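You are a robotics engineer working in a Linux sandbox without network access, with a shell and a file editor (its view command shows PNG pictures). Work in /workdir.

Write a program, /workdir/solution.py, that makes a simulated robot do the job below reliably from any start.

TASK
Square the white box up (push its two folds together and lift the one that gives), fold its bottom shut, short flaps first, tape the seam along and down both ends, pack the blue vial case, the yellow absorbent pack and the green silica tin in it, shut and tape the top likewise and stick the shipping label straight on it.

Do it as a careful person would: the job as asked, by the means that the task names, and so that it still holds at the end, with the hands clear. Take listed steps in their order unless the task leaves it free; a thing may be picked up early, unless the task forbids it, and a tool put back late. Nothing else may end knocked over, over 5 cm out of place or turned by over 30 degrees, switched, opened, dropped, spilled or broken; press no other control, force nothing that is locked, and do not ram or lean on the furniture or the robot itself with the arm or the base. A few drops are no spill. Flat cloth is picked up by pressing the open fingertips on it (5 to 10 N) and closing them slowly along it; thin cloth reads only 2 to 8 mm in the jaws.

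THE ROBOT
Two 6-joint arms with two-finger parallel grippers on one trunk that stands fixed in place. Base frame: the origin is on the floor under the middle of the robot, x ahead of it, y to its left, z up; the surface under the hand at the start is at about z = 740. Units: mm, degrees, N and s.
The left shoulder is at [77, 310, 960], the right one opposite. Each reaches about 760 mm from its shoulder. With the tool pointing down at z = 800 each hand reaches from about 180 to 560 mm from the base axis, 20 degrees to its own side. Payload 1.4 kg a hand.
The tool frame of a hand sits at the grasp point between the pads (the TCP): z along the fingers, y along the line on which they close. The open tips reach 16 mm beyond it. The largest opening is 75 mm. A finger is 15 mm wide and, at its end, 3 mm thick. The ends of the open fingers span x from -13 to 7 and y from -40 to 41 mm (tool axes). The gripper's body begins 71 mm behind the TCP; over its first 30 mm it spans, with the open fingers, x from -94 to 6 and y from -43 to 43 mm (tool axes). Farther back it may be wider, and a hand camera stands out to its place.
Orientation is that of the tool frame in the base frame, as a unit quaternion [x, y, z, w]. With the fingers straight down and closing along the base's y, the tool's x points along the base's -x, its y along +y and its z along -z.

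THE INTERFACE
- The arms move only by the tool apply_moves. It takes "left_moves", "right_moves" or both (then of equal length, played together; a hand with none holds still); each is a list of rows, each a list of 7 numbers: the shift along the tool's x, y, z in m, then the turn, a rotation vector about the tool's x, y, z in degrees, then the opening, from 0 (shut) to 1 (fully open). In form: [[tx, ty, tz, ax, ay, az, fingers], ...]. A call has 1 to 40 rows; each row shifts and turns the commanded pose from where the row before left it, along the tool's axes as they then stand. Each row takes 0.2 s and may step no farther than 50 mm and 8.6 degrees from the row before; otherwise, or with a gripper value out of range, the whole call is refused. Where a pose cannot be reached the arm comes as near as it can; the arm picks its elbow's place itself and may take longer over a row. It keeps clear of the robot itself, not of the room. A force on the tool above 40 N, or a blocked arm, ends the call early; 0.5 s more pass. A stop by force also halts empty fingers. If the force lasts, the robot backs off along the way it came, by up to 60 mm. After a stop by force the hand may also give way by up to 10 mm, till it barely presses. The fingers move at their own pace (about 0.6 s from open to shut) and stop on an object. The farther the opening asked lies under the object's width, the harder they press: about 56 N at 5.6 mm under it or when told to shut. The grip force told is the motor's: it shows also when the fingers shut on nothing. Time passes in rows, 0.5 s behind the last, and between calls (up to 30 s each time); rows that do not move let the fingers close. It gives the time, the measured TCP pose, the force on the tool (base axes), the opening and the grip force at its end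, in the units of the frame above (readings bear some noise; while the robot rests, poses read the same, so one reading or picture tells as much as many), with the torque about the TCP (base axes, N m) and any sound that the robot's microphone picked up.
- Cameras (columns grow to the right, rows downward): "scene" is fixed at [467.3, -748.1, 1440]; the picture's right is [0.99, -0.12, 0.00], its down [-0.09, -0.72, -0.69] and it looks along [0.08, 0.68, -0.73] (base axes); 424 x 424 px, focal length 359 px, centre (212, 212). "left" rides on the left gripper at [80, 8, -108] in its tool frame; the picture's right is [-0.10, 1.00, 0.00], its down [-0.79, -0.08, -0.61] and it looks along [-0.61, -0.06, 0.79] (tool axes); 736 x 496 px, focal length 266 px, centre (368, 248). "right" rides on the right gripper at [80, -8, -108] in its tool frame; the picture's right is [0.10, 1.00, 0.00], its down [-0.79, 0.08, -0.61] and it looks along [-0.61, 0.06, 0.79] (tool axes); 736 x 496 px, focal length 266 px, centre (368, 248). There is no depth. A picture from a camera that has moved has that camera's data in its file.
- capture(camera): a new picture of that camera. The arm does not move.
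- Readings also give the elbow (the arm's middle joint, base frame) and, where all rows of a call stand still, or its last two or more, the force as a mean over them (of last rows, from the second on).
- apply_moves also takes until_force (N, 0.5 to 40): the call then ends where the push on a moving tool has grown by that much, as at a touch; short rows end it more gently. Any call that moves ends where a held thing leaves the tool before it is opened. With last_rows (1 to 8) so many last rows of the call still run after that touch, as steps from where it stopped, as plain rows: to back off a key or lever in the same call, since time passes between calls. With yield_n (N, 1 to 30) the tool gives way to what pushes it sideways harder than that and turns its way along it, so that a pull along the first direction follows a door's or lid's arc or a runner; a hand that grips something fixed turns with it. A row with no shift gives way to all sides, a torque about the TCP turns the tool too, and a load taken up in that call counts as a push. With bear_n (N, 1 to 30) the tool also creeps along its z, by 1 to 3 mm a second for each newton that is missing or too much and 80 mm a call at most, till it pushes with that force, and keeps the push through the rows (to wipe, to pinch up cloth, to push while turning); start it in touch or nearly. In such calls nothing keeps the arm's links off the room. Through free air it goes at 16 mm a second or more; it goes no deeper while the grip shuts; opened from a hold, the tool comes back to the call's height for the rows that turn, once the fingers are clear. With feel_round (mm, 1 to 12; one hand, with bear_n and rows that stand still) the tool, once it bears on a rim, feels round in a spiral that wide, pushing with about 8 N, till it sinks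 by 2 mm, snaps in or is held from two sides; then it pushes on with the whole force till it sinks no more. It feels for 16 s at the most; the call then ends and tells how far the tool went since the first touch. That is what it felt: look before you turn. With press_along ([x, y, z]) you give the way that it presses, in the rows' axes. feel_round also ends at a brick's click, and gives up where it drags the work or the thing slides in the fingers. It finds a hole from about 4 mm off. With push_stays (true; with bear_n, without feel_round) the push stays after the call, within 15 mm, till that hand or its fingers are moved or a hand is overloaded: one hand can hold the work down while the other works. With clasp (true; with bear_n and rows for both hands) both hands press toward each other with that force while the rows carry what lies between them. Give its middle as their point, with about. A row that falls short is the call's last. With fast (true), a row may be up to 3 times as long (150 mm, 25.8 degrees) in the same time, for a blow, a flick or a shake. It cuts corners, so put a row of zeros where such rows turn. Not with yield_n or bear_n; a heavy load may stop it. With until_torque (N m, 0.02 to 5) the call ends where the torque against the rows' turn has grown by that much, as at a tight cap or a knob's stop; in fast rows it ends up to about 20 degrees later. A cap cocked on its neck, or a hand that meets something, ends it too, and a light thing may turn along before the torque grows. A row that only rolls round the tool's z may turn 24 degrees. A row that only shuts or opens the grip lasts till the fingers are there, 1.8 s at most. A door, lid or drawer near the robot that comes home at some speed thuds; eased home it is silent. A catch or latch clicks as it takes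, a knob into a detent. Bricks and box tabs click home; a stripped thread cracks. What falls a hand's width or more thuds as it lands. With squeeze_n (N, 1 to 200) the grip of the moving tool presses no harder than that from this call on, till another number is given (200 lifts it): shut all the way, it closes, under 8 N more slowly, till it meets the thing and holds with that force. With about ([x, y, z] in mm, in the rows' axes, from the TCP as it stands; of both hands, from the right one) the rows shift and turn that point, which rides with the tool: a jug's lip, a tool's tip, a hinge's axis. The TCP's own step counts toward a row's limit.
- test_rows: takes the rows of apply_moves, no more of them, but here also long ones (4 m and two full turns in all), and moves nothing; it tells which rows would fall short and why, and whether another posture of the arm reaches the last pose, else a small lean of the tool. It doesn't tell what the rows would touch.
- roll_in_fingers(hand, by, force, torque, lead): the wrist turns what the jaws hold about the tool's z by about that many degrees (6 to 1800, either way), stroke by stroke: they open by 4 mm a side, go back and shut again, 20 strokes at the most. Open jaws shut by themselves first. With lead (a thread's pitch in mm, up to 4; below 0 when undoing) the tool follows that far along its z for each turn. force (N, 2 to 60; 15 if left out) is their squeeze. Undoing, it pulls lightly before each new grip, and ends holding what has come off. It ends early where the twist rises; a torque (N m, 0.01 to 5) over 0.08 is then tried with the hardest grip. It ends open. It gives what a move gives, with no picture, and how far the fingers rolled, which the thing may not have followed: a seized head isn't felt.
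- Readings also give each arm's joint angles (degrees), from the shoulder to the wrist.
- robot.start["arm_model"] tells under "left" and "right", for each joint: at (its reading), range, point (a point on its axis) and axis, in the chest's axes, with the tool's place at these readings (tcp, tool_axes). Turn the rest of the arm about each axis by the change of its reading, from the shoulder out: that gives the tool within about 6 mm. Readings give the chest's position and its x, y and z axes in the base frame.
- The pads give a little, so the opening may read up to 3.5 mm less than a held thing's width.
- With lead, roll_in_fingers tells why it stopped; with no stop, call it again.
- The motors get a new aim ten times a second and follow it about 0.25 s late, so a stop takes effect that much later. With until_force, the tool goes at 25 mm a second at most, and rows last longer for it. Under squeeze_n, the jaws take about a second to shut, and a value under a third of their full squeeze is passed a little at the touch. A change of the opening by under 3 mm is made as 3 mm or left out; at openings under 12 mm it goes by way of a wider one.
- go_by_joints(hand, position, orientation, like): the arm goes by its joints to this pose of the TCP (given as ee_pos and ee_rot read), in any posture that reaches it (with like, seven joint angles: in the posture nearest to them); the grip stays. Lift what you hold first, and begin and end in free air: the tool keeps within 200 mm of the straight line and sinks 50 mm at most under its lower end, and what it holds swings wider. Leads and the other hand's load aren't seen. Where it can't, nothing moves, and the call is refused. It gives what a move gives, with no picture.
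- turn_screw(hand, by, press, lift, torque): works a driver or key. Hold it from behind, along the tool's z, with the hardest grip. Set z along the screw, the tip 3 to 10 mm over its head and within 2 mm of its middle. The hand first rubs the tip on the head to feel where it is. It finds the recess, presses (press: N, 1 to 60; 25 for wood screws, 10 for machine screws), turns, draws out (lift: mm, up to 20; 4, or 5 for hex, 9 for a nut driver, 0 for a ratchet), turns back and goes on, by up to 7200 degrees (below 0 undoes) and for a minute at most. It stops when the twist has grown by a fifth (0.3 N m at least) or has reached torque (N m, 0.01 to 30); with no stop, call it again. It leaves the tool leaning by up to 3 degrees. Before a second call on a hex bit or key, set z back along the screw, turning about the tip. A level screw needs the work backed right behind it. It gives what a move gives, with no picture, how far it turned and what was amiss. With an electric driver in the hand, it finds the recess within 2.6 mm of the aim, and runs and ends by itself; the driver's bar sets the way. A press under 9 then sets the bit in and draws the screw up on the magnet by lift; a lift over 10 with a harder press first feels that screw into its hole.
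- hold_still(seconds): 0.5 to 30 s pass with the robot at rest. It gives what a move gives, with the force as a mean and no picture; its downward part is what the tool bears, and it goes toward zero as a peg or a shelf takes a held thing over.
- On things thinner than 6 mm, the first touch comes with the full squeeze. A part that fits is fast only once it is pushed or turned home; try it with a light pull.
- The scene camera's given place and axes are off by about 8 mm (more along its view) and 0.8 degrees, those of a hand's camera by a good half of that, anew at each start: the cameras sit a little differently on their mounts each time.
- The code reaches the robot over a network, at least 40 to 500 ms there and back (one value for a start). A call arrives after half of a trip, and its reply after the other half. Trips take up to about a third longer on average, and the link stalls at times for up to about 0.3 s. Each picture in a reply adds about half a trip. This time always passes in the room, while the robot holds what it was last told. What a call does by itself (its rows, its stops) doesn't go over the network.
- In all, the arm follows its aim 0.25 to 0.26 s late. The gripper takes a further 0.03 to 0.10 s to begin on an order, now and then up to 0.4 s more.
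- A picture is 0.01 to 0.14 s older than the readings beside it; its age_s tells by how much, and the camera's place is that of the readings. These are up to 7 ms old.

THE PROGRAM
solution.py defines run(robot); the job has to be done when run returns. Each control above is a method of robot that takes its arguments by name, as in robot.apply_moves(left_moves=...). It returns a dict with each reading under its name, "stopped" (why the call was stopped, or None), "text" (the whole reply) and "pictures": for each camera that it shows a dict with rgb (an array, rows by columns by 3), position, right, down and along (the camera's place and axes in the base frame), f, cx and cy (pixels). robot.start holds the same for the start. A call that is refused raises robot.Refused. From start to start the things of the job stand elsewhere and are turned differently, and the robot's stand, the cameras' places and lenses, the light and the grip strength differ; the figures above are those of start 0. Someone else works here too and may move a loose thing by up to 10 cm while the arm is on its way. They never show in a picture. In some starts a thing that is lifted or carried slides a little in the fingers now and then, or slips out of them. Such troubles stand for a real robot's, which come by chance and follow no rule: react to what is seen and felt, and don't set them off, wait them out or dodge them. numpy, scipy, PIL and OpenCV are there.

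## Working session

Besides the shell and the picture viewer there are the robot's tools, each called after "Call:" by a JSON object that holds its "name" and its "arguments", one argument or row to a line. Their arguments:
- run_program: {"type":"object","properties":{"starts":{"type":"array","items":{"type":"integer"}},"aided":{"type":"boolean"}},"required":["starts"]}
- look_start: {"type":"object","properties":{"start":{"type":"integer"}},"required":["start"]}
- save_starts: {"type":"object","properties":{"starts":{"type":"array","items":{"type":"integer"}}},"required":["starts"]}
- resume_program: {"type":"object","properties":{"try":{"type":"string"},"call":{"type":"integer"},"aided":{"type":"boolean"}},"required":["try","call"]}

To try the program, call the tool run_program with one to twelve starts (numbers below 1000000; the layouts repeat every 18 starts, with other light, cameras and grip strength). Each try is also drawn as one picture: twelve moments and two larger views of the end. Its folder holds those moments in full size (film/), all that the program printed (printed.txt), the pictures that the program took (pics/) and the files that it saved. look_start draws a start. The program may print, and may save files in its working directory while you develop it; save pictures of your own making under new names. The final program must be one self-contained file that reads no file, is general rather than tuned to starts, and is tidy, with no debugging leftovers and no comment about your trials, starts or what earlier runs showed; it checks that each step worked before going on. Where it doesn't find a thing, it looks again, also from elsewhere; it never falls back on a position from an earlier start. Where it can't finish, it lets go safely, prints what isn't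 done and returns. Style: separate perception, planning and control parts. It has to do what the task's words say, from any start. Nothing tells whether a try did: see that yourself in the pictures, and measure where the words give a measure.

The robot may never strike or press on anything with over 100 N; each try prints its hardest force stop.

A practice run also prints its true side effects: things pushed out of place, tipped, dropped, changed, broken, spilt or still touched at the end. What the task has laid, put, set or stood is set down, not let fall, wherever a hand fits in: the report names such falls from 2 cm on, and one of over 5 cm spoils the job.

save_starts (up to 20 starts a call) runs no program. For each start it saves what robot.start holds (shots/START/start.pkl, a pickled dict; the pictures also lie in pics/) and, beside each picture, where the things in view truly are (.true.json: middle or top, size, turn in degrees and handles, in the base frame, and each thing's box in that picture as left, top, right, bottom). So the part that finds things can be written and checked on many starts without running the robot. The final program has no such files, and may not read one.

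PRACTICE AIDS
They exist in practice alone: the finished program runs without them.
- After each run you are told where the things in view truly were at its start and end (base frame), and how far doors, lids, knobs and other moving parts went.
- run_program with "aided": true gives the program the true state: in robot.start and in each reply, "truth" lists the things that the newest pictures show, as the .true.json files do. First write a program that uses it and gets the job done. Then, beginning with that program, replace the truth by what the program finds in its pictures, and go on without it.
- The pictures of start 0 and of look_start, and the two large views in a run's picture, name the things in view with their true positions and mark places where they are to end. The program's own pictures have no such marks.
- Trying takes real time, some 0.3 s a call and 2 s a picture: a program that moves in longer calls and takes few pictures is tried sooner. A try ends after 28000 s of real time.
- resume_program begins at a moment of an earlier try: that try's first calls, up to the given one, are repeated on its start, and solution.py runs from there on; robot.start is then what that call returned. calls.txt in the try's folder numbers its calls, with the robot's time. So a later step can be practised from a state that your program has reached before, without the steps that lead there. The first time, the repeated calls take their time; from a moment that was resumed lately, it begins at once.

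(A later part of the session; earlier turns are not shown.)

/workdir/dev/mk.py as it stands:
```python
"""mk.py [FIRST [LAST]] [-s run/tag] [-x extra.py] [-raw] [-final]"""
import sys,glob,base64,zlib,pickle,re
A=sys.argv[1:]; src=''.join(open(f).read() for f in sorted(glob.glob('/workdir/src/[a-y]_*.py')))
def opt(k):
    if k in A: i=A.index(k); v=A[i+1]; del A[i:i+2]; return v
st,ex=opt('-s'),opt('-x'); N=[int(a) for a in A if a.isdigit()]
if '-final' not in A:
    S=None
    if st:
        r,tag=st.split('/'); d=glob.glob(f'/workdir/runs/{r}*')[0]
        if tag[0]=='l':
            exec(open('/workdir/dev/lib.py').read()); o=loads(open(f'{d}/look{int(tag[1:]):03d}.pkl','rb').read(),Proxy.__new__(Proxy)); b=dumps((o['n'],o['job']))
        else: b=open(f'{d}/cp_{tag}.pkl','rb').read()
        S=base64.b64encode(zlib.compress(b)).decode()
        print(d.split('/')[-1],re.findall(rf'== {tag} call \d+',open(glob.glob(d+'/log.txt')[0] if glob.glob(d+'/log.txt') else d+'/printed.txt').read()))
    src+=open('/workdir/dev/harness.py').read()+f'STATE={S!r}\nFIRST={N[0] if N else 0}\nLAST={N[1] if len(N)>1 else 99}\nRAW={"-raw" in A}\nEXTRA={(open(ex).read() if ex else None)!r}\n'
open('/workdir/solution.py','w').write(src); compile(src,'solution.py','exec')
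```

```bash
cd /workdir && cp -r src src_157 && wc -l src/*.py && python dev/mk.py && python dev/lint.py; ls runs 2>/dev/null | tail -5; ls
```

```text
   210 src/a_geometry.py
    85 src/b_shapes.py
   308 src/c_models.py
   638 src/d_perception.py
   117 src/e_planning.py
   240 src/e_planning2.py
   603 src/e_planning3.py
   225 src/f_control.py
   619 src/g_job.py
  3045 total
unused []
dups []
3046 lines
155_start146
155_start147
155_start148
156_start139
157_start139
__pycache__
dev
pics
runs
shots
solution.py
src
src_114
src_122
src_132
src_136
src_138
src_142
src_149
src_152
src_155
src_157
start0
v
```

Call:
{"name": "run_program", "arguments": {
  "starts": [149,150,151,152,153,154,155,156,157,158]
}}

```text
start 149: the program ran to its end; ended at 1380 s after 627 calls; force stops 0; side effects: none; picture: runs/158_start149/film.png
truly, at the start (base frame, mm): blue vial case middle [534.0, 458.0, 759.0], turned 82.0 degrees; white box inside top [396.0, 45.0, 818.0], turned -107.0 degrees; yellow absorbent pack middle [338.0, 268.0, 755.0], turned 180.0 degrees; green silica tin middle [335.0, -242.0, 758.0], turned -113.0 degrees; shipping label middle [591.0, 262.0, 815.0], turned -60.0 degrees; white box back bottom flap middle [310.0, -86.0, 751.0], turned to 0.0 degrees (shut 90.0, open 0.0); white box right bottom flap middle [304.0, -120.0, 744.0], turned to -0.0 degrees (shut 90.0, open 0.0); white box back wall middle [395.0, -111.0, 751.0], turned to 178.0 degrees (shut 90.0, open 0.0); white box right wall middle [385.0, -145.0, 744.0], turned to 2.0 degrees (shut 90.0, open 0.0); white box front bottom flap middle [353.0, 58.0, 742.0], turned to 0.0 degrees (shut 90.0, open 0.0); white box left bottom flap middle [367.0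, 90.0, 748.0], turned to 0.0 degrees (shut 90.0, open 0.0); white box back top flap middle [480.0, -137.0, 751.0], turned to 0.0 degrees (shut 90.0, open 0.0); white box left wall middle [448.0, 66.0, 748.0], turned to 2.0 degrees (shut 90.0, open 0.0); white box right top flap middle [467.0, -169.0, 744.0], turned to -0.0 degrees (shut 90.0, open 0.0); white box front top flap middle [523.0, 7.0, 742.0], turned to 0.0 degrees (shut 90.0, open 0.0); white box left top flap middle [530.0, 42.0, 748.0], turned to 0.0 degrees (shut 90.0, open 0.0)
truly, at the end (base frame, mm): white box middle [559.0, -128.0, 792.0], turned -48.0 degrees; shipping label middle [480.0, -200.0, 845.0], turned -138.0 degrees; white box back top flap middle [474.0, -206.0, 843.0], turned to 90.2 degrees (shut 90.0, open 0.0); white box left top flap middle [453.0, -124.0, 839.0], turned to 89.9 degrees (shut 90.0, open 0.0); white box back wall middle [445.0, -231.0, 792.0], turned to 90.7 degrees (shut 90.0, open 0.0); white box left wall middle [427.0, -96.0, 792.0], turned to 89.3 degrees (shut 90.0, open 0.0); white box front top flap middle [530.0, -153.0, 843.0], turned to 90.2 degrees (shut 90.0, open 0.0); white box right top flap middle [551.0, -235.0, 839.0], turned to 89.9 degrees (shut 90.0, open 0.0); white box back bottom flap middle [474.0, -206.0, 742.0], turned to 90.0 degrees (shut 90.0, open 0.0); white box right wall middle [576.0, -263.0, 792.0], turned to 89.3 degrees (shut 90.0, open 0.0); red tape gun middle [560.0, -342.0, 769.0], turned 14.0 degrees; label feeder middle [614.0, 275.0, 777.0], turned -60.0 degrees
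truly, parts that move: white box back bottom flap turns from 90 (shut) to 0 (open) degrees: 0 at the start, -1 to 90.3 on the way, 90 at the end; white box right bottom flap turns from 90 (shut) to 0 (open) degrees: -0 at the start, -0 to 134 on the way, 89.7 at the end; white box back wall turns from 90 (shut) to 0 (open) degrees: 178 at the start, 47.4 to 178 on the way, 90.7 at the end; white box right wall turns from 90 (shut) to 0 (open) degrees: 2 at the start, 2 to 132.6 on the way, 89.3 at the end; white box front bottom flap turns from 90 (shut) to 0 (open) degrees: 0 at the start, -1.1 to 90.3 on the way, 90 at the end; white box left bottom flap turns from 90 (shut) to 0 (open) degrees: 0 at the start, -0.5 to 152.5 on the way, 89.8 at the end; white box back top flap turns from 90 (shut) to 0 (open) degrees: 0 at the start, 0 to 90.3 on the way, 90.2 at the end; white box left wall turns from 90 (shut) to 0 (open) degrees: 2 at the start, 2 to 132.6 on the way, 89.3 at the end
[627] END cpu 185

start 150: the program ran to its end; ended at 1337 s after 698 calls; force stops 0; side effects: none; picture: runs/158_start150/film.png
truly, at the start (base frame, mm): white box middle [445.0, 25.0, 742.0], turned -90.0 degrees; blue vial case middle [594.0, 175.0, 759.0], turned -166.0 degrees; white box inside top [400.0, 25.0, 818.0], turned -90.0 degrees; yellow absorbent pack middle [339.0, 218.0, 755.0], turned 116.0 degrees; green silica tin middle [350.0, -315.0, 758.0], turned -90.0 degrees; shipping label middle [565.0, 290.0, 815.0], turned -90.0 degrees; white box back bottom flap middle [356.0, -125.0, 751.0], turned to 0.0 degrees (shut 90.0, open 0.0); label feeder middle [591.0, 290.0, 777.0], turned -90.0 degrees; white box left bottom flap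 middle [360.0, 60.0, 748.0], turned to 0.0 degrees (shut 90.0, open 0.0); white box back wall middle [445.0, -125.0, 751.0], turned to 178.0 degrees (shut 90.0, open 0.0); white box left wall middle [445.0, 60.0, 748.0], turned to 2.0 degrees (shut 90.0, open 0.0); white box front bottom flap middle [356.0, 25.0, 742.0], turned to 0.0 degrees (shut 90.0, open 0.0); white box left top flap middle [530.0, 60.0, 748.0], turned to 0.0 degrees (shut 90.0, open 0.0); white box back top flap middle [534.0, -125.0, 751.0], turned to 0.0 degrees (shut 90.0, open 0.0); white box front top flap middle [534.0, 25.0, 742.0], turned to 0.0 degrees (shut 90.0, open 0.0); red tape gun middle [479.0, -396.0, 769.0], turned 10.0 degrees
truly, at the end (base frame, mm): white box middle [552.0, -118.0, 792.0], turned -43.0 degrees; shipping label middle [483.0, -195.0, 845.0], turned -133.0 degrees; white box back top flap middle [475.0, -204.0, 843.0], turned to 90.3 degrees (shut 90.0, open 0.0); white box left top flap middle [447.0, -125.0, 839.0], turned to 90.0 degrees (shut 90.0, open 0.0); white box back wall middle [448.0, -232.0, 792.0], turned to 91.0 degrees (shut 90.0, open 0.0); white box left wall middle [418.0, -99.0, 792.0], turned to 89.0 degrees (shut 90.0, open 0.0); white box front top flap middle [526.0, -146.0, 843.0], turned to 90.2 degrees (shut 90.0, open 0.0); white box right top flap middle [553.0, -226.0, 839.0], turned to 90.0 degrees (shut 90.0, open 0.0); red tape gun middle [479.0, -397.0, 769.0], turned 10.0 degrees; label feeder middle [591.0, 290.0, 777.0], turned -90.0 degrees
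truly, parts that move: white box back bottom flap turns from 90 (shut) to 0 (open) degrees: 0 at the start, -1.5 to 90.3 on the way, 90 at the end; white box left bottom flap turns from 90 (shut) to 0 (open) degrees: 0 at the start, -0.6 to 151.3 on the way, 89.7 at the end; white box back wall turns from 90 (shut) to 0 (open) degrees: 178 at the start, 46.6 to 178 on the way, 91 at the end; white box left wall turns from 90 (shut) to 0 (open) degrees: 2 at the start, 2 to 133.4 on the way, 89 at the end; white box front bottom flap turns from 90 (shut) to 0 (open) degrees: 0 at the start, -1.5 to 90.3 on the way, 90 at the end; white box left top flap turns from 90 (shut) to 0 (open) degrees: 0 at the start, -1.5 to 150.7 on the way, 90 at the end; white box back top flap turns from 90 (shut) to 0 (open) degrees: 0 at the start, 0 to 90.3 on the way, 90.3 at the end; white box front top flap turns from 90 (shut) to 0 (open) degrees: 0 at the start, 0 to 90.3 on the way, 90.2 at the end
[42]  FAIL setting_aside (598,171,13) feeder/0@take2=8
[252] A try failed, as the tape gun has slid in the fingers.
[698] END cpu 182

start 151: the program ran to its end; ended at 570 s after 223 calls; force stops 0; side effects: none; picture: runs/158_start151/film.png
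truly, at the start (base frame, mm): white box middle [489.0, 38.0, 742.0], turned -109.0 degrees; blue vial case middle [489.0, 252.0, 759.0], turned 105.0 degrees; yellow absorbent pack middle [377.0, 250.0, 755.0], turned -12.0 degrees; green silica tin middle [418.0, -256.0, 758.0], turned -96.0 degrees; shipping label middle [611.0, 263.0, 815.0], turned -80.0 degrees; white box back bottom flap middle [356.0, -75.0, 751.0], turned to 0.0 degrees (shut 90.0, open 0.0); white box back wall middle [440.0, -104.0, 751.0], turned to 178.0 degrees (shut 90.0, open 0.0); white box front bottom flap middle [404.0, 67.0, 742.0], turned to 0.0 degrees (shut 90.0, open 0.0); white box left bottom flap middle [420.0, 99.0, 748.0], turned to 0.0 degrees (shut 90.0, open 0.0); white box back top flap middle [524.0, -133.0, 751.0], turned to 0.0 degrees (shut 90.0, open 0.0); white box left wall middle [500.0, 71.0, 748.0], turned to 2.0 degrees (shut 90.0, open 0.0); white box front top flap middle [573.0, 9.0, 742.0], turned to 0.0 degrees (shut 90.0, open 0.0); white box left top flap middle [580.0, 44.0, 748.0], turned to 0.0 degrees (shut 90.0, open 0.0); red tape gun middle [558.0, -353.0, 769.0], turned 0.0 degrees; label feeder middle [636.0, 268.0, 777.0], turned -80.0 degrees
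truly, at the end (base frame, mm): white box middle [324.0, -33.0, 866.0], turned -80.0 degrees; blue vial case middle [489.0, 252.0, 759.0], turned 105.0 degrees; white box inside top [400.0, -20.0, 911.0], turned -80.0 degrees; yellow absorbent pack middle [377.0, 250.0, 755.0], turned -12.0 degrees; green silica tin middle [418.0, -482.0, 758.0], turned -72.0 degrees; shipping label middle [611.0, 263.0, 815.0], turned -80.0 degrees; white box right bottom flap middle [415.0, -95.0, 914.0], turned to 88.8 degrees (shut 90.0, open 0.0); white box left wall middle [381.0, 87.0, 866.0], turned to 87.4 degrees (shut 90.0, open 0.0); white box right wall middle [420.0, -133.0, 866.0], turned to 87.4 degrees (shut 90.0, open 0.0); white box left bottom flap middle [386.0, 50.0, 917.0], turned to 85.0 degrees (shut 90.0, open 0.0); white box front bottom flap middle [323.0, -33.0, 955.0], turned to -1.4 degrees (shut 90.0, open 0.0); white box left top flap middle [381.0, 87.0, 782.0], turned to 0.0 degrees (shut 90.0, open 0.0); white box right top flap middle [420.0, -133.0, 782.0], turned to -0.0 degrees (shut 90.0, open 0.0); white box back bottom flap middle [478.0, -13.0, 955.0], turned to -1.4 degrees (shut 90.0, open 0.0); white box front top flap middle [324.0, -33.0, 778.0], turned to 0.1 degrees (shut 90.0, open 0.0); white box back wall middle [477.0, -13.0, 866.0], turned to 92.6 degrees (shut 90.0, open 0.0)
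truly, parts that move: white box back bottom flap turns from 90 (shut) to 0 (open) degrees: 0 at the start, -1.5 to 0 on the way, -1.4 at the end; white box back wall turns from 90 (shut) to 0 (open) degrees: 178 at the start, 46.1 to 178 on the way, 92.6 at the end; white box front bottom flap turns from 90 (shut) to 0 (open) degrees: 0 at the start, -1.5 to 0.1 on the way, -1.4 at the end; white box left bottom flap turns from 90 (shut) to 0 (open) degrees: 0 at the start, -0.7 to 149.6 on the way, 85 at the end; white box back top flap turns from 90 (shut) to 0 (open) degrees: 0 at the start, 0 to 4 on the way, 1.2 at the end; white box left wall turns from 90 (shut) to 0 (open) degrees: 2 at the start, 2 to 133.9 on the way, 87.4 at the end; white box front top flap turns from 90 (shut) to 0 (open) degrees: 0 at the start, 0 to 1.3 on the way, 0.1 at the end; white box left top flap turns from 90 (shut) to 0 (open) degrees: 0 at the start, 0 to 0 on the way, 0 at the end
[163]  FAIL parking_gun (867,-589,-153) marg1@take2=251 tab1@near1=69 xtures/0@carry6=50 box/3@next rising20=10
[163]  FAIL hauling_gun (867,-589,-153) marg1@take1=91 xtures/0@haul4=21
[163] A try failed, as there is no room to work on the tape gun.
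[173]  FAIL parking_gun (867,-589,-153) marg1@rising4=252 tab1@near1=69 xtures/0@carry6=48
[173]  FAIL hauling_gun (867,-589,-153) marg1@take1=92 tab1@haul6=4 xtures/0@haul4=20
[173] A try failed, as there is no room to work on the tape gun.
[183]  FAIL parking_gun (867,-589,-153) marg1@rising4=251 tab1@near1=69 xtures/0@carry6=50
[183]  FAIL hauling_gun (867,-589,-153) marg1@take1=91 xtures/0@haul4=21
[183] A try failed, as there is no room to work on the tape gun.
[193]  FAIL parking_gun (867,-589,-153) marg1@rising4=252 tab1@near1=69 xtures/0@carry6=48
[193]  FAIL hauling_gun (867,-589,-153) marg1@take1=91 xtures/0@haul4=21
[193] A try failed, as there is no room to work on the tape gun.
[203]  FAIL parking_gun (867,-589,-153) marg1@take2=251 tab1@near1=69 xtures/0@carry6=48 box/3@next rising20=8
[203]  FAIL hauling_gun (867,-589,-153) marg1@take1=91 edge@haul6=7 xtures/0@haul4=22
[203] A try failed, as there is no room to work on the tape gun.
[213]  FAIL parking_gun (867,-589,-153) marg1@rising4=252 tab1@near1=69 xtures/0@carry6=47
[213]  FAIL hauling_gun (867,-589,-153) marg1@take1=93 xtures/0@take1=20
[213] A try failed, as there is no room to work on the tape gun.
[223]  FAIL parking_gun (867,-589,-153) marg1@rising4=252 tab1@near1=69 xtures/0@carry6=47
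[223]  FAIL hauling_gun (867,-589,-153) marg1@take1=91 xtures/0@haul4=21
[223] A try failed, as there is no room to work on the tape gun.
[223] ERR Trouble('7 tries in a row failed') ['persist:2678']

start 152: the program ran to its end; ended at 1460 s after 605 calls; force stops 0; side effects: none; picture: runs/158_start152/film.png
truly, at the start (base frame, mm): blue vial case middle [363.0, 235.0, 759.0], turned -110.0 degrees; white box inside top [422.0, 5.0, 818.0], turned -112.0 degrees; yellow absorbent pack middle [465.0, 426.0, 755.0], turned -24.0 degrees; green silica tin middle [313.0, -290.0, 758.0], turned -86.0 degrees; shipping label middle [485.0, 254.0, 815.0], turned -72.0 degrees; white box back bottom flap middle [325.0, -118.0, 751.0], turned to 0.0 degrees (shut 90.0, open 0.0); white box right bottom flap middle [316.0, -152.0, 744.0], turned to -0.0 degrees (shut 90.0, open 0.0); white box back wall middle [408.0, -151.0, 751.0], turned to 178.0 degrees (shut 90.0, open 0.0); white box front bottom flap middle [381.0, 22.0, 742.0], turned to 0.0 degrees (shut 90.0, open 0.0); white box right wall middle [395.0, -183.0, 744.0], turned to 2.0 degrees (shut 90.0, open 0.0); white box left bottom flap middle [398.0, 53.0, 748.0], turned to 0.0 degrees (shut 90.0, open 0.0); label feeder middle [510.0, 262.0, 777.0], turned -72.0 degrees; white box left wall middle [477.0, 21.0, 748.0], turned to 2.0 degrees (shut 90.0, open 0.0); white box back top flap middle [490.0, -184.0, 751.0], turned to 0.0 degrees (shut 90.0, open 0.0); white box right top flap middle [474.0, -215.0, 744.0], turned to -0.0 degrees (shut 90.0, open 0.0); white box front top flap middle [546.0, -44.0, 742.0], turned to 0.0 degrees (shut 90.0, open 0.0)
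truly, at the end (base frame, mm): white box middle [554.0, -132.0, 792.0], turned -47.0 degrees; shipping label middle [480.0, -207.0, 845.0], turned -137.0 degrees; white box back top flap middle [471.0, -213.0, 843.0], turned to 90.3 degrees (shut 90.0, open 0.0); white box left top flap middle [448.0, -132.0, 839.0], turned to 90.0 degrees (shut 90.0, open 0.0); white box back wall middle [443.0, -239.0, 792.0], turned to 90.8 degrees (shut 90.0, open 0.0); white box left wall middle [422.0, -105.0, 792.0], turned to 89.2 degrees (shut 90.0, open 0.0); white box front top flap middle [526.0, -159.0, 843.0], turned to 90.3 degrees (shut 90.0, open 0.0); white box right top flap middle [549.0, -240.0, 839.0], turned to 90.0 degrees (shut 90.0, open 0.0); label feeder middle [510.0, 262.0, 777.0], turned -72.0 degrees; white box back bottom flap middle [471.0, -213.0, 742.0], turned to 90.0 degrees (shut 90.0, open 0.0); white box right wall middle [575.0, -267.0, 792.0], turned to 89.2 degrees (shut 90.0, open 0.0); red tape gun middle [556.0, -414.0, 769.0], turned -5.0 degrees
truly, parts that move: white box back bottom flap turns from 90 (shut) to 0 (open) degrees: 0 at the start, -1.5 to 90.3 on the way, 90 at the end; white box right bottom flap turns from 90 (shut) to 0 (open) degrees: -0 at the start, -0.7 to 133.9 on the way, 89.7 at the end; white box back wall turns from 90 (shut) to 0 (open) degrees: 178 at the start, 46.8 to 178 on the way, 90.8 at the end; white box front bottom flap turns from 90 (shut) to 0 (open) degrees: 0 at the start, -1.5 to 90.3 on the way, 90 at the end; white box right wall turns from 90 (shut) to 0 (open) degrees: 2 at the start, 2 to 90.2 on the way, 89.2 at the end; white box left bottom flap turns from 90 (shut) to 0 (open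) degrees: 0 at the start, -0.7 to 150.7 on the way, 89.7 at the end; white box left wall turns from 90 (shut) to 0 (open) degrees: 2 at the start, 2 to 133.2 on the way, 89.2 at the end; white box back top flap turns from 90 (shut) to 0 (open) degrees: 0 at the start, 0 to 90.3 on the way, 90.3 at the end
[605] END cpu 157

start 153: the program ran to its end; ended at 1349 s after 712 calls; force stops 0; side effects: none; picture: runs/158_start153/film.png
truly, at the start (base frame, mm): white box middle [469.0, -30.0, 742.0], turned -100.0 degrees; blue vial case middle [522.0, 163.0, 759.0], turned -77.0 degrees; white box inside top [425.0, -23.0, 818.0], turned -100.0 degrees; yellow absorbent pack middle [420.0, 164.0, 755.0], turned -8.0 degrees; green silica tin middle [500.0, -321.0, 758.0], turned -121.0 degrees; shipping label middle [586.0, 293.0, 815.0], turned -76.0 degrees; white box back bottom flap middle [356.0, -163.0, 751.0], turned to 0.0 degrees (shut 90.0, open 0.0); white box right bottom flap middle [354.0, -198.0, 744.0], turned to -0.0 degrees (shut 90.0, open 0.0); white box front bottom flap middle [382.0, -15.0, 742.0], turned to 0.0 degrees (shut 90.0, open 0.0); white box back wall middle [444.0, -178.0, 751.0], turned to 178.0 degrees (shut 90.0, open 0.0); white box left bottom flap middle [392.0, 19.0, 748.0], turned to 0.0 degrees (shut 90.0, open 0.0); white box right wall middle [438.0, -213.0, 744.0], turned to 2.0 degrees (shut 90.0, open 0.0); white box left wall middle [475.0, 4.0, 748.0], turned to 2.0 degrees (shut 90.0, open 0.0); white box back top flap middle [531.0, -193.0, 751.0], turned to 0.0 degrees (shut 90.0, open 0.0); white box front top flap middle [557.0, -46.0, 742.0], turned to 0.0 degrees (shut 90.0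, open 0.0); white box left top flap middle [559.0, -10.0, 748.0], turned to 0.0 degrees (shut 90.0, open 0.0)
truly, at the end (base frame, mm): white box middle [550.0, -101.0, 792.0], turned -48.0 degrees; shipping label middle [471.0, -176.0, 845.0], turned -135.0 degrees; white box back top flap middle [466.0, -181.0, 843.0], turned to 90.3 degrees (shut 90.0, open 0.0); white box left top flap middle [445.0, -99.0, 839.0], turned to 90.0 degrees (shut 90.0, open 0.0); white box back wall middle [438.0, -206.0, 792.0], turned to 91.2 degrees (shut 90.0, open 0.0); white box left wall middle [419.0, -71.0, 792.0], turned to 88.8 degrees (shut 90.0, open 0.0); white box front top flap middle [522.0, -126.0, 843.0], turned to 90.3 degrees (shut 90.0, open 0.0); white box right top flap middle [543.0, -209.0, 839.0], turned to 90.0 degrees (shut 90.0, open 0.0); white box back bottom flap middle [466.0, -181.0, 742.0], turned to 90.0 degrees (shut 90.0, open 0.0); white box right wall middle [569.0, -236.0, 792.0], turned to 88.8 degrees (shut 90.0, open 0.0); label feeder middle [611.0, 299.0, 777.0], turned -76.0 degrees; red tape gun middle [562.0, -489.0, 769.0], turned 10.0 degrees
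truly, parts that move: white box back bottom flap turns from 90 (shut) to 0 (open) degrees: 0 at the start, -1.5 to 90.3 on the way, 90 at the end; white box right bottom flap turns from 90 (shut) to 0 (open) degrees: -0 at the start, -1.2 to 135.4 on the way, 89.7 at the end; white box front bottom flap turns from 90 (shut) to 0 (open) degrees: 0 at the start, -1.5 to 90.3 on the way, 90 at the end; white box back wall turns from 90 (shut) to 0 (open) degrees: 178 at the start, 45.1 to 178 on the way, 91.2 at the end; white box left bottom flap turns from 90 (shut) to 0 (open) degrees: 0 at the start, -1 to 153 on the way, 89.7 at the end; white box right wall turns from 90 (shut) to 0 (open) degrees: 2 at the start, 2 to 134.9 on the way, 88.8 at the end; white box left wall turns from 90 (shut) to 0 (open) degrees: 2 at the start, 2 to 134.9 on the way, 88.8 at the end; white box back top flap turns from 90 (shut) to 0 (open) degrees: 0 at the start, -1 to 90.3 on the way, 90.3 at the end
[712] END cpu 173

start 154: the program ran to its end; ended at 960 s after 485 calls; force stops 0; side effects: none; picture: runs/158_start154/film.png
truly, at the start (base frame, mm): blue vial case middle [511.0, 359.0, 759.0], turned 153.0 degrees; white box inside top [504.0, 69.0, 818.0], turned -111.0 degrees; yellow absorbent pack middle [439.0, 251.0, 755.0], turned 165.0 degrees; green silica tin middle [420.0, -279.0, 758.0], turned -77.0 degrees; shipping label middle [726.0, 295.0, 815.0], turned -93.0 degrees; white box back bottom flap middle [410.0, -56.0, 751.0], turned to 0.0 degrees (shut 90.0, open 0.0); white box right bottom flap middle [401.0, -90.0, 744.0], turned to -0.0 degrees (shut 90.0, open 0.0); white box left bottom flap middle [478.0, 116.0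, 748.0], turned to 0.0 degrees (shut 90.0, open 0.0); white box back wall middle [493.0, -87.0, 751.0], turned to 178.0 degrees (shut 90.0, open 0.0); white box right wall middle [481.0, -120.0, 744.0], turned to 2.0 degrees (shut 90.0, open 0.0); white box front bottom flap middle [462.0, 84.0, 742.0], turned to 0.0 degrees (shut 90.0, open 0.0); white box left wall middle [558.0, 86.0, 748.0], turned to 2.0 degrees (shut 90.0, open 0.0); white box right top flap middle [560.0, -150.0, 744.0], turned to -0.0 degrees (shut 90.0, open 0.0); white box back top flap middle [576.0, -119.0, 751.0], turned to 0.0 degrees (shut 90.0, open 0.0); white box front top flap middle [629.0, 22.0, 742.0], turned to 0.0 degrees (shut 90.0, open 0.0); white box left top flap middle [638.0, 56.0, 748.0], turned to 0.0 degrees (shut 90.0, open 0.0)
truly, at the end (base frame, mm): white box middle [497.0, -32.0, 792.0], turned -95.0 degrees; blue vial case middle [511.0, 359.0, 759.0], turned 153.0 degrees; white box inside top [421.0, -26.0, 748.0], turned -95.0 degrees; yellow absorbent pack middle [451.0, 497.0, 755.0], turned 154.0 degrees; green silica tin middle [387.0, -467.0, 758.0], turned -114.0 degrees; shipping label middle [726.0, 295.0, 815.0], turned -93.0 degrees; white box right top flap middle [412.0, -140.0, 877.0], turned to 0.8 degrees (shut 90.0, open 0.0); white box back top flap middle [344.0, -26.0, 881.0], turned to 1.2 degrees (shut 90.0, open 0.0); white box right wall middle [412.0, -141.0, 792.0], turned to 87.5 degrees (shut 90.0, open 0.0); label feeder middle [752.0, 294.0, 777.0], turned -93.0 degrees; white box left wall middle [429.0, 82.0, 792.0], turned to 87.5 degrees (shut 90.0, open 0.0); white box back wall middle [344.0, -26.0, 792.0], turned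 to 92.5 degrees (shut 90.0, open 0.0); white box left top flap middle [429.0, 82.0, 877.0], turned to 0.0 degrees (shut 90.0, open 0.0); white box front top flap middle [497.0, -32.0, 881.0], turned to 0.8 degrees (shut 90.0, open 0.0); white box left bottom flap middle [428.0, 44.0, 746.0], turned to 89.9 degrees (shut 90.0, open 0.0); white box back bottom flap middle [382.0, -29.0, 742.0], turned to 90.2 degrees (shut 90.0, open 0.0)
truly, parts that move: white box back bottom flap turns from 90 (shut) to 0 (open) degrees: 0 at the start, -1.4 to 90.3 on the way, 90.2 at the end; white box right bottom flap turns from 90 (shut) to 0 (open) degrees: -0 at the start, -0.2 to 134.4 on the way, 89.9 at the end; white box left bottom flap turns from 90 (shut) to 0 (open) degrees: 0 at the start, 0 to 146.9 on the way, 89.9 at the end; white box back wall turns from 90 (shut) to 0 (open) degrees: 178 at the start, 45.1 to 178 on the way, 92.5 at the end; white box right wall turns from 90 (shut) to 0 (open) degrees: 2 at the start, 2 to 134.9 on the way, 87.5 at the end; white box front bottom flap turns from 90 (shut) to 0 (open) degrees: 0 at the start, -1.5 to 90.3 on the way, 90.2 at the end; white box left wall turns from 90 (shut) to 0 (open) degrees: 2 at the start, 2 to 134.9 on the way, 87.5 at the end; white box right top flap turns from 90 (shut) to 0 (open) degrees: -0 at the start, -1.6 to 1.6 on the way, 0.8 at the end
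[365] A try failed, as the tape gun has been moved.
[385] A try failed, as the tape gun has been moved.
[405] A try failed, as the tape gun has been moved.
[425] A try failed, as the tape gun has been moved.
[445] A try failed, as the tape gun has been moved.
[465] A try failed, as the tape gun has been moved.
[485] A try failed, as the tape gun has been moved.
[485] ERR Trouble('7 tries in a row failed') ['persist:2678']

start 155: the program ran to its end; ended at 1398 s after 717 calls; force stops 0; side effects: none; picture: runs/158_start155/film.png
truly, at the start (base frame, mm): white box middle [522.0, 157.0, 742.0], turned -80.0 degrees; blue vial case middle [495.0, 439.0, 759.0], turned -166.0 degrees; white box inside top [478.0, 149.0, 818.0], turned -80.0 degrees; yellow absorbent pack middle [380.0, 366.0, 755.0], turned -58.0 degrees; green silica tin middle [520.0, -168.0, 758.0], turned -86.0 degrees; shipping label middle [627.0, 423.0, 815.0], turned -80.0 degrees; white box back bottom flap middle [462.0, -6.0, 751.0], turned to 0.0 degrees (shut 90.0, open 0.0); white box right bottom flap middle [472.0, -40.0, 744.0], turned to -0.0 degrees (shut 90.0, open 0.0); white box front bottom flap middle [435.0, 141.0, 742.0], turned to 0.0 degrees (shut 90.0, open 0.0); white box left bottom flap middle [432.0, 176.0, 748.0], turned to 0.0 degrees (shut 90.0, open 0.0); white box back wall middle [549.0, 10.0, 751.0], turned to 178.0 degrees (shut 90.0, open 0.0); white box left wall middle [516.0, 192.0, 748.0], turned to 2.0 degrees (shut 90.0, open 0.0); white box back top flap middle [637.0, 26.0, 751.0], turned to 0.0 degrees (shut 90.0, open 0.0); white box front top flap middle [610.0, 173.0, 742.0], turned to 0.0 degrees (shut 90.0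, open 0.0); white box left top flap middle [599.0, 207.0, 748.0], turned to 0.0 degrees (shut 90.0, open 0.0)
truly, at the end (base frame, mm): white box middle [542.0, -12.0, 792.0], turned -65.0 degrees; shipping label middle [446.0, -62.0, 845.0], turned -155.0 degrees; white box back top flap middle [438.0, -61.0, 843.0], turned to 90.3 degrees (shut 90.0, open 0.0); white box back wall middle [403.0, -77.0, 792.0], turned to 90.6 degrees (shut 90.0, open 0.0); white box left top flap middle [442.0, 23.0, 839.0], turned to 90.0 degrees (shut 90.0, open 0.0); white box right top flap middle [503.0, -111.0, 839.0], turned to 90.0 degrees (shut 90.0, open 0.0); white box left wall middle [426.0, 57.0, 792.0], turned to 89.4 degrees (shut 90.0, open 0.0); white box right wall middle [519.0, -146.0, 792.0], turned to 89.4 degrees (shut 90.0, open 0.0); white box front top flap middle [507.0, -28.0, 843.0], turned to 90.2 degrees (shut 90.0, open 0.0); white box back bottom flap middle [438.0, -61.0, 742.0], turned to 90.0 degrees (shut 90.0, open 0.0); red tape gun middle [561.0, -302.0, 769.0], turned 21.0 degrees
truly, parts that move: white box back bottom flap turns from 90 (shut) to 0 (open) degrees: 0 at the start, -1.4 to 90.3 on the way, 90 at the end; white box right bottom flap turns from 90 (shut) to 0 (open) degrees: -0 at the start, -1.4 to 134.7 on the way, 89.7 at the end; white box front bottom flap turns from 90 (shut) to 0 (open) degrees: 0 at the start, -1.1 to 90.3 on the way, 90 at the end; white box left bottom flap turns from 90 (shut) to 0 (open) degrees: 0 at the start, -0.3 to 148.3 on the way, 89.7 at the end; white box back wall turns from 90 (shut) to 0 (open) degrees: 178 at the start, 46.8 to 178 on the way, 90.6 at the end; white box left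 wall turns from 90 (shut) to 0 (open) degrees: 2 at the start, 2 to 133.2 on the way, 89.4 at the end; white box back top flap turns from 90 (shut) to 0 (open) degrees: 0 at the start, 0 to 90.3 on the way, 90.3 at the end; white box front top flap turns from 90 (shut) to 0 (open) degrees: 0 at the start, -5.4 to 90.3 on the way, 90.2 at the end
[438] A try failed, as a move was stopped: stopped in row 6 (right hand): the held thing left the tool; the commanded pose is now the measured one.
[581] A try failed, as the tape gun has slid in the fingers.
[717] END cpu 213

start 156: the program ran to its end; ended at 1313 s after 630 calls; force stops 0; side effects: none; picture: runs/158_start156/film.png
truly, at the start (base frame, mm): white box middle [445.0, -75.0, 742.0], turned -90.0 degrees; blue vial case middle [428.0, 196.0, 759.0], turned 84.0 degrees; white box inside top [400.0, -75.0, 818.0], turned -90.0 degrees; yellow absorbent pack middle [333.0, 262.0, 755.0], turned -173.0 degrees; green silica tin middle [350.0, -415.0, 758.0], turned -90.0 degrees; shipping label middle [565.0, 190.0, 815.0], turned -90.0 degrees; white box back bottom flap middle [356.0, -225.0, 751.0], turned to 0.0 degrees (shut 90.0, open 0.0); white box left bottom flap middle [360.0, -40.0, 748.0], turned to 0.0 degrees (shut 90.0, open 0.0); white box front bottom flap middle [356.0, -75.0, 742.0], turned to 0.0 degrees (shut 90.0, open 0.0); white box left wall middle [445.0, -40.0, 748.0], turned to 2.0 degrees (shut 90.0, open 0.0); white box back wall middle [445.0, -225.0, 751.0], turned to 178.0 degrees (shut 90.0, open 0.0); label feeder middle [591.0, 190.0, 777.0], turned -90.0 degrees; white box left top flap middle [530.0, -40.0, 748.0], turned to 0.0 degrees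 (shut 90.0, open 0.0); white box back top flap middle [534.0, -225.0, 751.0], turned to 0.0 degrees (shut 90.0, open 0.0); white box front top flap middle [534.0, -75.0, 742.0], turned to 0.0 degrees (shut 90.0, open 0.0)
truly, at the end (base frame, mm): white box middle [569.0, -124.0, 792.0], turned -46.0 degrees; shipping label middle [495.0, -196.0, 845.0], turned -136.0 degrees; white box back top flap middle [488.0, -206.0, 843.0], turned to 90.3 degrees (shut 90.0, open 0.0); white box left top flap middle [464.0, -124.0, 839.0], turned to 90.0 degrees (shut 90.0, open 0.0); white box back wall middle [460.0, -232.0, 792.0], turned to 91.1 degrees (shut 90.0, open 0.0); white box left wall middle [437.0, -97.0, 792.0], turned to 88.9 degrees (shut 90.0, open 0.0); white box front top flap middle [542.0, -151.0, 843.0], turned to 90.2 degrees (shut 90.0, open 0.0); white box right top flap middle [565.0, -232.0, 839.0], turned to 90.0 degrees (shut 90.0, open 0.0); white box back bottom flap middle [488.0, -206.0, 742.0], turned to 90.0 degrees (shut 90.0, open 0.0); white box right wall middle [592.0, -259.0, 792.0], turned to 88.9 degrees (shut 90.0, open 0.0); label feeder middle [591.0, 190.0, 777.0], turned -90.0 degrees; red tape gun middle [471.0, -496.0, 769.0], turned 10.0 degrees
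truly, parts that move: white box back bottom flap turns from 90 (shut) to 0 (open) degrees: 0 at the start, -0.9 to 90.3 on the way, 90 at the end; white box left bottom flap turns from 90 (shut) to 0 (open) degrees: 0 at the start, -0.7 to 152 on the way, 89.7 at the end; white box front bottom flap turns from 90 (shut) to 0 (open) degrees: 0 at the start, -1.2 to 90.3 on the way, 90 at the end; white box left wall turns from 90 (shut) to 0 (open) degrees: 2 at the start, 2 to 134.3 on the way, 88.9 at the end; white box back wall turns from 90 (shut) to 0 (open) degrees: 178 at the start, 45.7 to 178 on the way, 91.1 at the end; white box left top flap turns from 90 (shut) to 0 (open) degrees: 0 at the start, -1.5 to 150.3 on the way, 90 at the end; white box back top flap turns from 90 (shut) to 0 (open) degrees: 0 at the start, 0 to 90.3 on the way, 90.3 at the end; white box front top flap turns from 90 (shut) to 0 (open) degrees: 0 at the start, -5.6 to 90.3 on the way, 90.2 at the end
[630] END cpu 157

start 157: the program ran to its end; ended at 1255 s after 637 calls; force stops 0; side effects: none; picture: runs/158_start157/film.png
truly, at the start (base frame, mm): white box middle [446.0, 158.0, 742.0], turned -92.0 degrees; blue vial case middle [506.0, 449.0, 759.0], turned 71.0 degrees; white box inside top [402.0, 160.0, 818.0], turned -92.0 degrees; yellow absorbent pack middle [381.0, 355.0, 755.0], turned 88.0 degrees; green silica tin middle [397.0, -228.0, 758.0], turned -85.0 degrees; shipping label middle [638.0, 315.0, 815.0], turned -94.0 degrees; white box back bottom flap middle [351.0, 12.0, 751.0], turned to 0.0 degrees (shut 90.0, open 0.0); white box left bottom flap middle [363.0, 197.0, 748.0], turned to 0.0 degrees (shut 90.0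, open 0.0); white box back wall middle [440.0, 8.0, 751.0], turned to 178.0 degrees (shut 90.0, open 0.0); white box left wall middle [448.0, 193.0, 748.0], turned to 2.0 degrees (shut 90.0, open 0.0); white box front bottom flap middle [358.0, 162.0, 742.0], turned to 0.0 degrees (shut 90.0, open 0.0); white box left top flap middle [533.0, 190.0, 748.0], turned to 0.0 degrees (shut 90.0, open 0.0); white box back top flap middle [529.0, 5.0, 751.0], turned to 0.0 degrees (shut 90.0, open 0.0); white box front top flap middle [535.0, 154.0, 742.0], turned to 0.0 degrees (shut 90.0, open 0.0); label feeder middle [663.0, 313.0, 777.0], turned -94.0 degrees
truly, at the end (base frame, mm): white box middle [547.0, -7.0, 792.0], turned -64.0 degrees; shipping label middle [449.0, -53.0, 845.0], turned -155.0 degrees; white box back top flap middle [444.0, -60.0, 843.0], turned to 90.3 degrees (shut 90.0, open 0.0); white box back wall middle [410.0, -77.0, 792.0], turned to 91.1 degrees (shut 90.0, open 0.0); white box right top flap middle [510.0, -109.0, 839.0], turned to 90.0 degrees (shut 90.0, open 0.0); white box left top flap middle [447.0, 25.0, 839.0], turned to 90.0 degrees (shut 90.0, open 0.0); white box left wall middle [430.0, 59.0, 792.0], turned to 88.9 degrees (shut 90.0, open 0.0); white box right wall middle [527.0, -143.0, 792.0], turned to 88.9 degrees (shut 90.0, open 0.0); white box front top flap middle [513.0, -24.0, 843.0], turned to 90.2 degrees (shut 90.0, open 0.0); white box back bottom flap middle [444.0, -60.0, 742.0], turned to 90.0 degrees (shut 90.0, open 0.0); red tape gun middle [580.0, -279.0, 769.0], turned 27.0 degrees; label feeder middle [663.0, 313.0, 777.0], turned -94.0 degrees
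truly, parts that move: white box back bottom flap turns from 90 (shut) to 0 (open) degrees: 0 at the start, -1.5 to 90.3 on the way, 90 at the end; white box left bottom flap turns from 90 (shut) to 0 (open) degrees: 0 at the start, -1 to 152.1 on the way, 89.7 at the end; white box back wall turns from 90 (shut) to 0 (open) degrees: 178 at the start, 46.3 to 178 on the way, 91.1 at the end; white box left wall turns from 90 (shut) to 0 (open) degrees: 2 at the start, 2 to 133.7 on the way, 88.9 at the end; white box front bottom flap turns from 90 (shut) to 0 (open) degrees: 0 at the start, -1.5 to 90.3 on the way, 90 at the end; white box left top flap turns from 90 (shut) to 0 (open) degrees: 0 at the start, -1.5 to 153.2 on the way, 90 at the end; white box back top flap turns from 90 (shut) to 0 (open) degrees: 0 at the start, 0 to 90.3 on the way, 90.3 at the end; white box front top flap turns from 90 (shut) to 0 (open) degrees: 0 at the start, -6 to 90.3 on the way, 90.2 at the end
[637] END cpu 202

start 158: the program ran to its end; ended at 1434 s after 662 calls; force stops 1, the hardest at 42 N; side effects: none; picture: runs/158_start158/film.png
truly, at the start (base frame, mm): white box middle [455.0, -44.0, 742.0], turned -83.0 degrees; blue vial case middle [514.0, 340.0, 759.0], turned 24.0 degrees; white box inside top [410.0, -49.0, 818.0], turned -83.0 degrees; yellow absorbent pack middle [352.0, 200.0, 755.0], turned -90.0 degrees; green silica tin middle [313.0, -320.0, 758.0], turned -84.0 degrees; shipping label middle [446.0, 176.0, 815.0], turned -99.0 degrees; white box front bottom flap middle [366.0, -55.0, 742.0], turned to 0.0 degrees (shut 90.0, open 0.0); white box back bottom flap middle [384.0, -203.0, 751.0], turned to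 0.0 degrees (shut 90.0, open 0.0); white box left bottom flap middle [366.0, -19.0, 748.0], turned to 0.0 degrees (shut 90.0, open 0.0); white box right bottom flap middle [392.0, -238.0, 744.0], turned to -0.0 degrees (shut 90.0, open 0.0); white box back wall middle [472.0, -193.0, 751.0], turned to 178.0 degrees (shut 90.0, open 0.0); white box left wall middle [451.0, -9.0, 748.0], turned to 2.0 degrees (shut 90.0, open 0.0); white box right wall middle [476.0, -228.0, 744.0], turned to 2.0 degrees (shut 90.0, open 0.0); white box left top flap middle [535.0, 0.0, 748.0], turned to 0.0 degrees (shut 90.0, open 0.0); white box front top flap middle [543.0, -34.0, 742.0], turned to 0.0 degrees (shut 90.0, open 0.0); white box back top flap middle [560.0, -183.0, 751.0], turned to 0.0 degrees (shut 90.0, open 0.0)
truly, at the end (base frame, mm): white box middle [533.0, -108.0, 792.0], turned -61.0 degrees; shipping label middle [434.0, -160.0, 845.0], turned -151.0 degrees; white box back top flap middle [432.0, -165.0, 843.0], turned to 90.2 degrees (shut 90.0, open 0.0); white box back wall middle [399.0, -184.0, 792.0], turned to 90.7 degrees (shut 90.0, open 0.0); white box left top flap middle [431.0, -81.0, 839.0], turned to 89.9 degrees (shut 90.0, open 0.0); white box right top flap middle [501.0, -211.0, 839.0], turned to 89.9 degrees (shut 90.0, open 0.0); white box front top flap middle [499.0, -126.0, 843.0], turned to 90.2 degrees (shut 90.0, open 0.0); label feeder middle [472.0, 172.0, 777.0], turned -99.0 degrees; white box back bottom flap middle [432.0, -165.0, 742.0], turned to 90.0 degrees (shut 90.0, open 0.0); white box left wall middle [412.0, -48.0, 792.0], turned to 89.3 degrees (shut 90.0, open 0.0); white box right wall middle [519.0, -244.0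, 792.0], turned to 89.3 degrees (shut 90.0, open 0.0); red tape gun middle [562.0, -464.0, 769.0], turned -6.0 degrees
truly, parts that move: white box front bottom flap turns from 90 (shut) to 0 (open) degrees: 0 at the start, -0.2 to 90.3 on the way, 90 at the end; white box back bottom flap turns from 90 (shut) to 0 (open) degrees: 0 at the start, -1.4 to 90.3 on the way, 90 at the end; white box left bottom flap turns from 90 (shut) to 0 (open) degrees: 0 at the start, -0.4 to 151.4 on the way, 89.7 at the end; white box right bottom flap turns from 90 (shut) to 0 (open) degrees: -0 at the start, -0.5 to 133.5 on the way, 89.7 at the end; white box back wall turns from 90 (shut) to 0 (open) degrees: 178 at the start, 46.4 to 178 on the way, 90.7 at the end; white box left wall turns from 90 (shut) to 0 (open) degrees: 2 at the start, 2 to 133.6 on the way, 89.3 at the end; white box right wall turns from 90 (shut) to 0 (open) degrees: 2 at the start, 2 to 133.6 on the way, 89.3 at the end; white box left top flap turns from 90 (shut) to 0 (open) degrees: 0 at the start, -1.2 to 150.4 on the way, 89.9 at the end
[340]  FAIL packing (394,-26,125) body1@leave10=5 feeder/0@take2=10
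[359] A try failed, as a move was stopped: stopped in row 2 (left hand): the force on the tool passed its limit at 42 N (the readings are from after the stop); the commanded pose is now the measured one.
[662] END cpu 229
```

```bash
cd /workdir; cut -c1-220 runs/158_start151/log.txt | head -90
```

```text
== 0 call 0 t=0
   find the things
== 1 call 29 t=56
   square the box up
 opening ->(492,-76,1) w2.9 38s [' tin'] 
 setting_aside  w1.4 1s  
  [51] ca tin (429,-474,26) T  0s
 opening ->(492,-76,1) w2.9 4s  
 dragging  w2.7 0s  
  [57] pe gun NOT FOUND, guess (601,-331,1) T  1s
  [57] at box (464,-21,-17) T  1s
  [64] pe gun (605,-332,1) T  0s
  [64] at box (488,-68,-0) T  1s
 opening  w3.8 1s  feeder/3@draw25=4
  [70] at box (491,-68,0) T  0s
  [83] box (490,-6,90) tip90 lean9 [0,0,0,0] T  3s
== 2 call 83 t=206
   stand the box on end
 standing_up ->(547,-25,89) w1.9 6s  
 shifting  w0.0 0s  
  [89] box (490,-9,91) tip90 lean8 [0,0,0,0] T  1s
  [96] box (553,-23,87) tip90 lean9 [0,0,0,0] T  1s
 standing_up  w1.7 1s  
  [102] box (552,-24,88) tip90 lean9 [0,0,0,0] T  1s
  [119] box (394,-9,93) tip0 lean-1 [0,0,0,0] T  1s
== 3 call 119 t=288
   fold the bottom's short flaps in
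 folding_short  w1.8 1s  
 bending  w0.9 0s  
  [125] box (395,-10,95) tip0 lean0 [0,0,0,0] T  1s
 bending  w1.3 0s  
  [135] box (404,-19,97) tip0 lean0 [12,0,0,0] T  1s
  [143] box (397,-18,101) tip0 lean4 [13,13,0,0] T  2s
 folding_short  w3.8 1s  arms@fold8=4
  [149] pe gun (867,-589,-153) T  1s
  [149] box (398,-17,101) tip0 lean4 [13,13,0,0] T  0s
 folding_short  w4.0 1s  arms@fold8=4
  [155] box (397,-16,101) tip0 lean4 [13,13,0,0] T  1s
  [163] box (400,-15,101) tip0 lean3 [81,88,0,0] T  2s
== 4 call 163 t=384
   shut and tape the bottom
 FAIL parking_gun (867,-589,-153) marg1@take2=251 tab1@near1=69 xtures/0@carry6=50 box/3@next rising20=10
 FAIL hauling_gun (867,-589,-153) marg1@take1=91 xtures/0@haul4=21
A try failed, as there is no room to work on the tape gun.
== r163 call 163 t=384
  [173] box (398,-14,101) tip0 lean2 [90,90,0,0] T  1s
 FAIL parking_gun (867,-589,-153) marg1@rising4=252 tab1@near1=69 xtures/0@carry6=48
 FAIL hauling_gun (867,-589,-153) marg1@take1=92 tab1@haul6=4 xtures/0@haul4=20
A try failed, as there is no room to work on the tape gun.
== r173 call 173 t=417
  [183] box (399,-14,101) tip0 lean2 [90,90,0,0] T  1s
 FAIL parking_gun (867,-589,-153) marg1@rising4=251 tab1@near1=69 xtures/0@carry6=50
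 FAIL hauling_gun (867,-589,-153) marg1@take1=91 xtures/0@haul4=21
A try failed, as there is no room to work on the tape gun.
== r183 call 183 t=448
  [193] box (398,-15,101) tip0 lean2 [90,90,0,0] T  1s
 FAIL parking_gun (867,-589,-153) marg1@rising4=252 tab1@near1=69 xtures/0@carry6=48
 FAIL hauling_gun (867,-589,-153) marg1@take1=91 xtures/0@haul4=21
A try failed, as there is no room to work on the tape gun.
== r193 call 193 t=478
  [203] box (398,-15,101) tip0 lean2 [90,90,0,0] T  1s
 FAIL parking_gun (867,-589,-153) marg1@take2=251 tab1@near1=69 xtures/0@carry6=48 box/3@next rising20=8
 FAIL hauling_gun (867,-589,-153) marg1@take1=91 edge@haul6=7 xtures/0@haul4=22
A try failed, as there is no room to work on the tape gun.
== r203 call 203 t=508
  [213] box (398,-14,101) tip0 lean2 [90,90,0,0] T  1s
 FAIL parking_gun (867,-589,-153) marg1@rising4=252 tab1@near1=69 xtures/0@carry6=47
 FAIL hauling_gun (867,-589,-153) marg1@take1=93 xtures/0@take1=20
A try failed, as there is no room to work on the tape gun.
== r213 call 213 t=537
  [223] box (398,-14,101) tip0 lean2 [90,90,0,0] T  1s
 FAIL parking_gun (867,-589,-153) marg1@rising4=252 tab1@near1=69 xtures/0@carry6=47
 FAIL hauling_gun (867,-589,-153) marg1@take1=91 xtures/0@haul4=21
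A try failed, as there is no room to work on the tape gun.
ERR Trouble('7 tries in a row failed') ['persist:2678']
== err call 223 t=568
```

```bash
cd /workdir && cut -c1-220 runs/158_start154/log.txt | sed -n '1,400p' | grep -n -i -E "gun|fail|STEP" | head -90
```

```text
29: parking_gun  w0.0 0s  
30:  [136] pe gun (693,-342,-5) T  0s
31:  [140] pe gun (691,-342,-4) T  0s
32:  [152] pe gun (522,-419,62) T  0s
35:  [158] pe gun (525,-437,72) T  1s
47:  [205] pe gun (518,-420,62) T  1s
54:  [221] pe gun NOT FOUND, guess (518,-420,62) T  1s
55:  [227] pe gun NOT FOUND, guess (518,-420,62) T  1s
61: taking_gun  w0.0 0s  
62:  [246] pe gun (518,-424,62) T  0s
63:  [250] pe gun (519,-422,62) T  0s
77:  [281] pe gun (516,-427,62) T  0s
84:  [303] pe gun (529,-438,70) T  1s
95:  [355] pe gun (519,-426,80) T  1s
101:  [365] pe gun (536,-446,75) T  0s
103:A try failed, as the tape gun has been moved.
105:  [375] pe gun (517,-424,61) T  0s
109:  [385] pe gun (530,-439,71) T  0s
111:A try failed, as the tape gun has been moved.
113:  [395] pe gun (518,-424,62) T  0s
117:  [405] pe gun (530,-439,71) T  0s
119:A try failed, as the tape gun has been moved.
121:  [415] pe gun (517,-423,61) T  0s
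125:  [425] pe gun (531,-440,71) T  0s
127:A try failed, as the tape gun has been moved.
129:  [435] pe gun (517,-424,61) T  0s
133:  [445] pe gun (530,-439,71) T  0s
135:A try failed, as the tape gun has been moved.
137:  [455] pe gun (517,-423,61) T  0s
141:  [465] pe gun (530,-439,71) T  0s
143:A try failed, as the tape gun has been moved.
145:  [475] pe gun (518,-424,62) T  0s
149:  [485] pe gun (530,-439,71) T  0s
151:A try failed, as the tape gun has been moved.
152:ERR Trouble('7 tries in a row failed') ['persist:2678']
```

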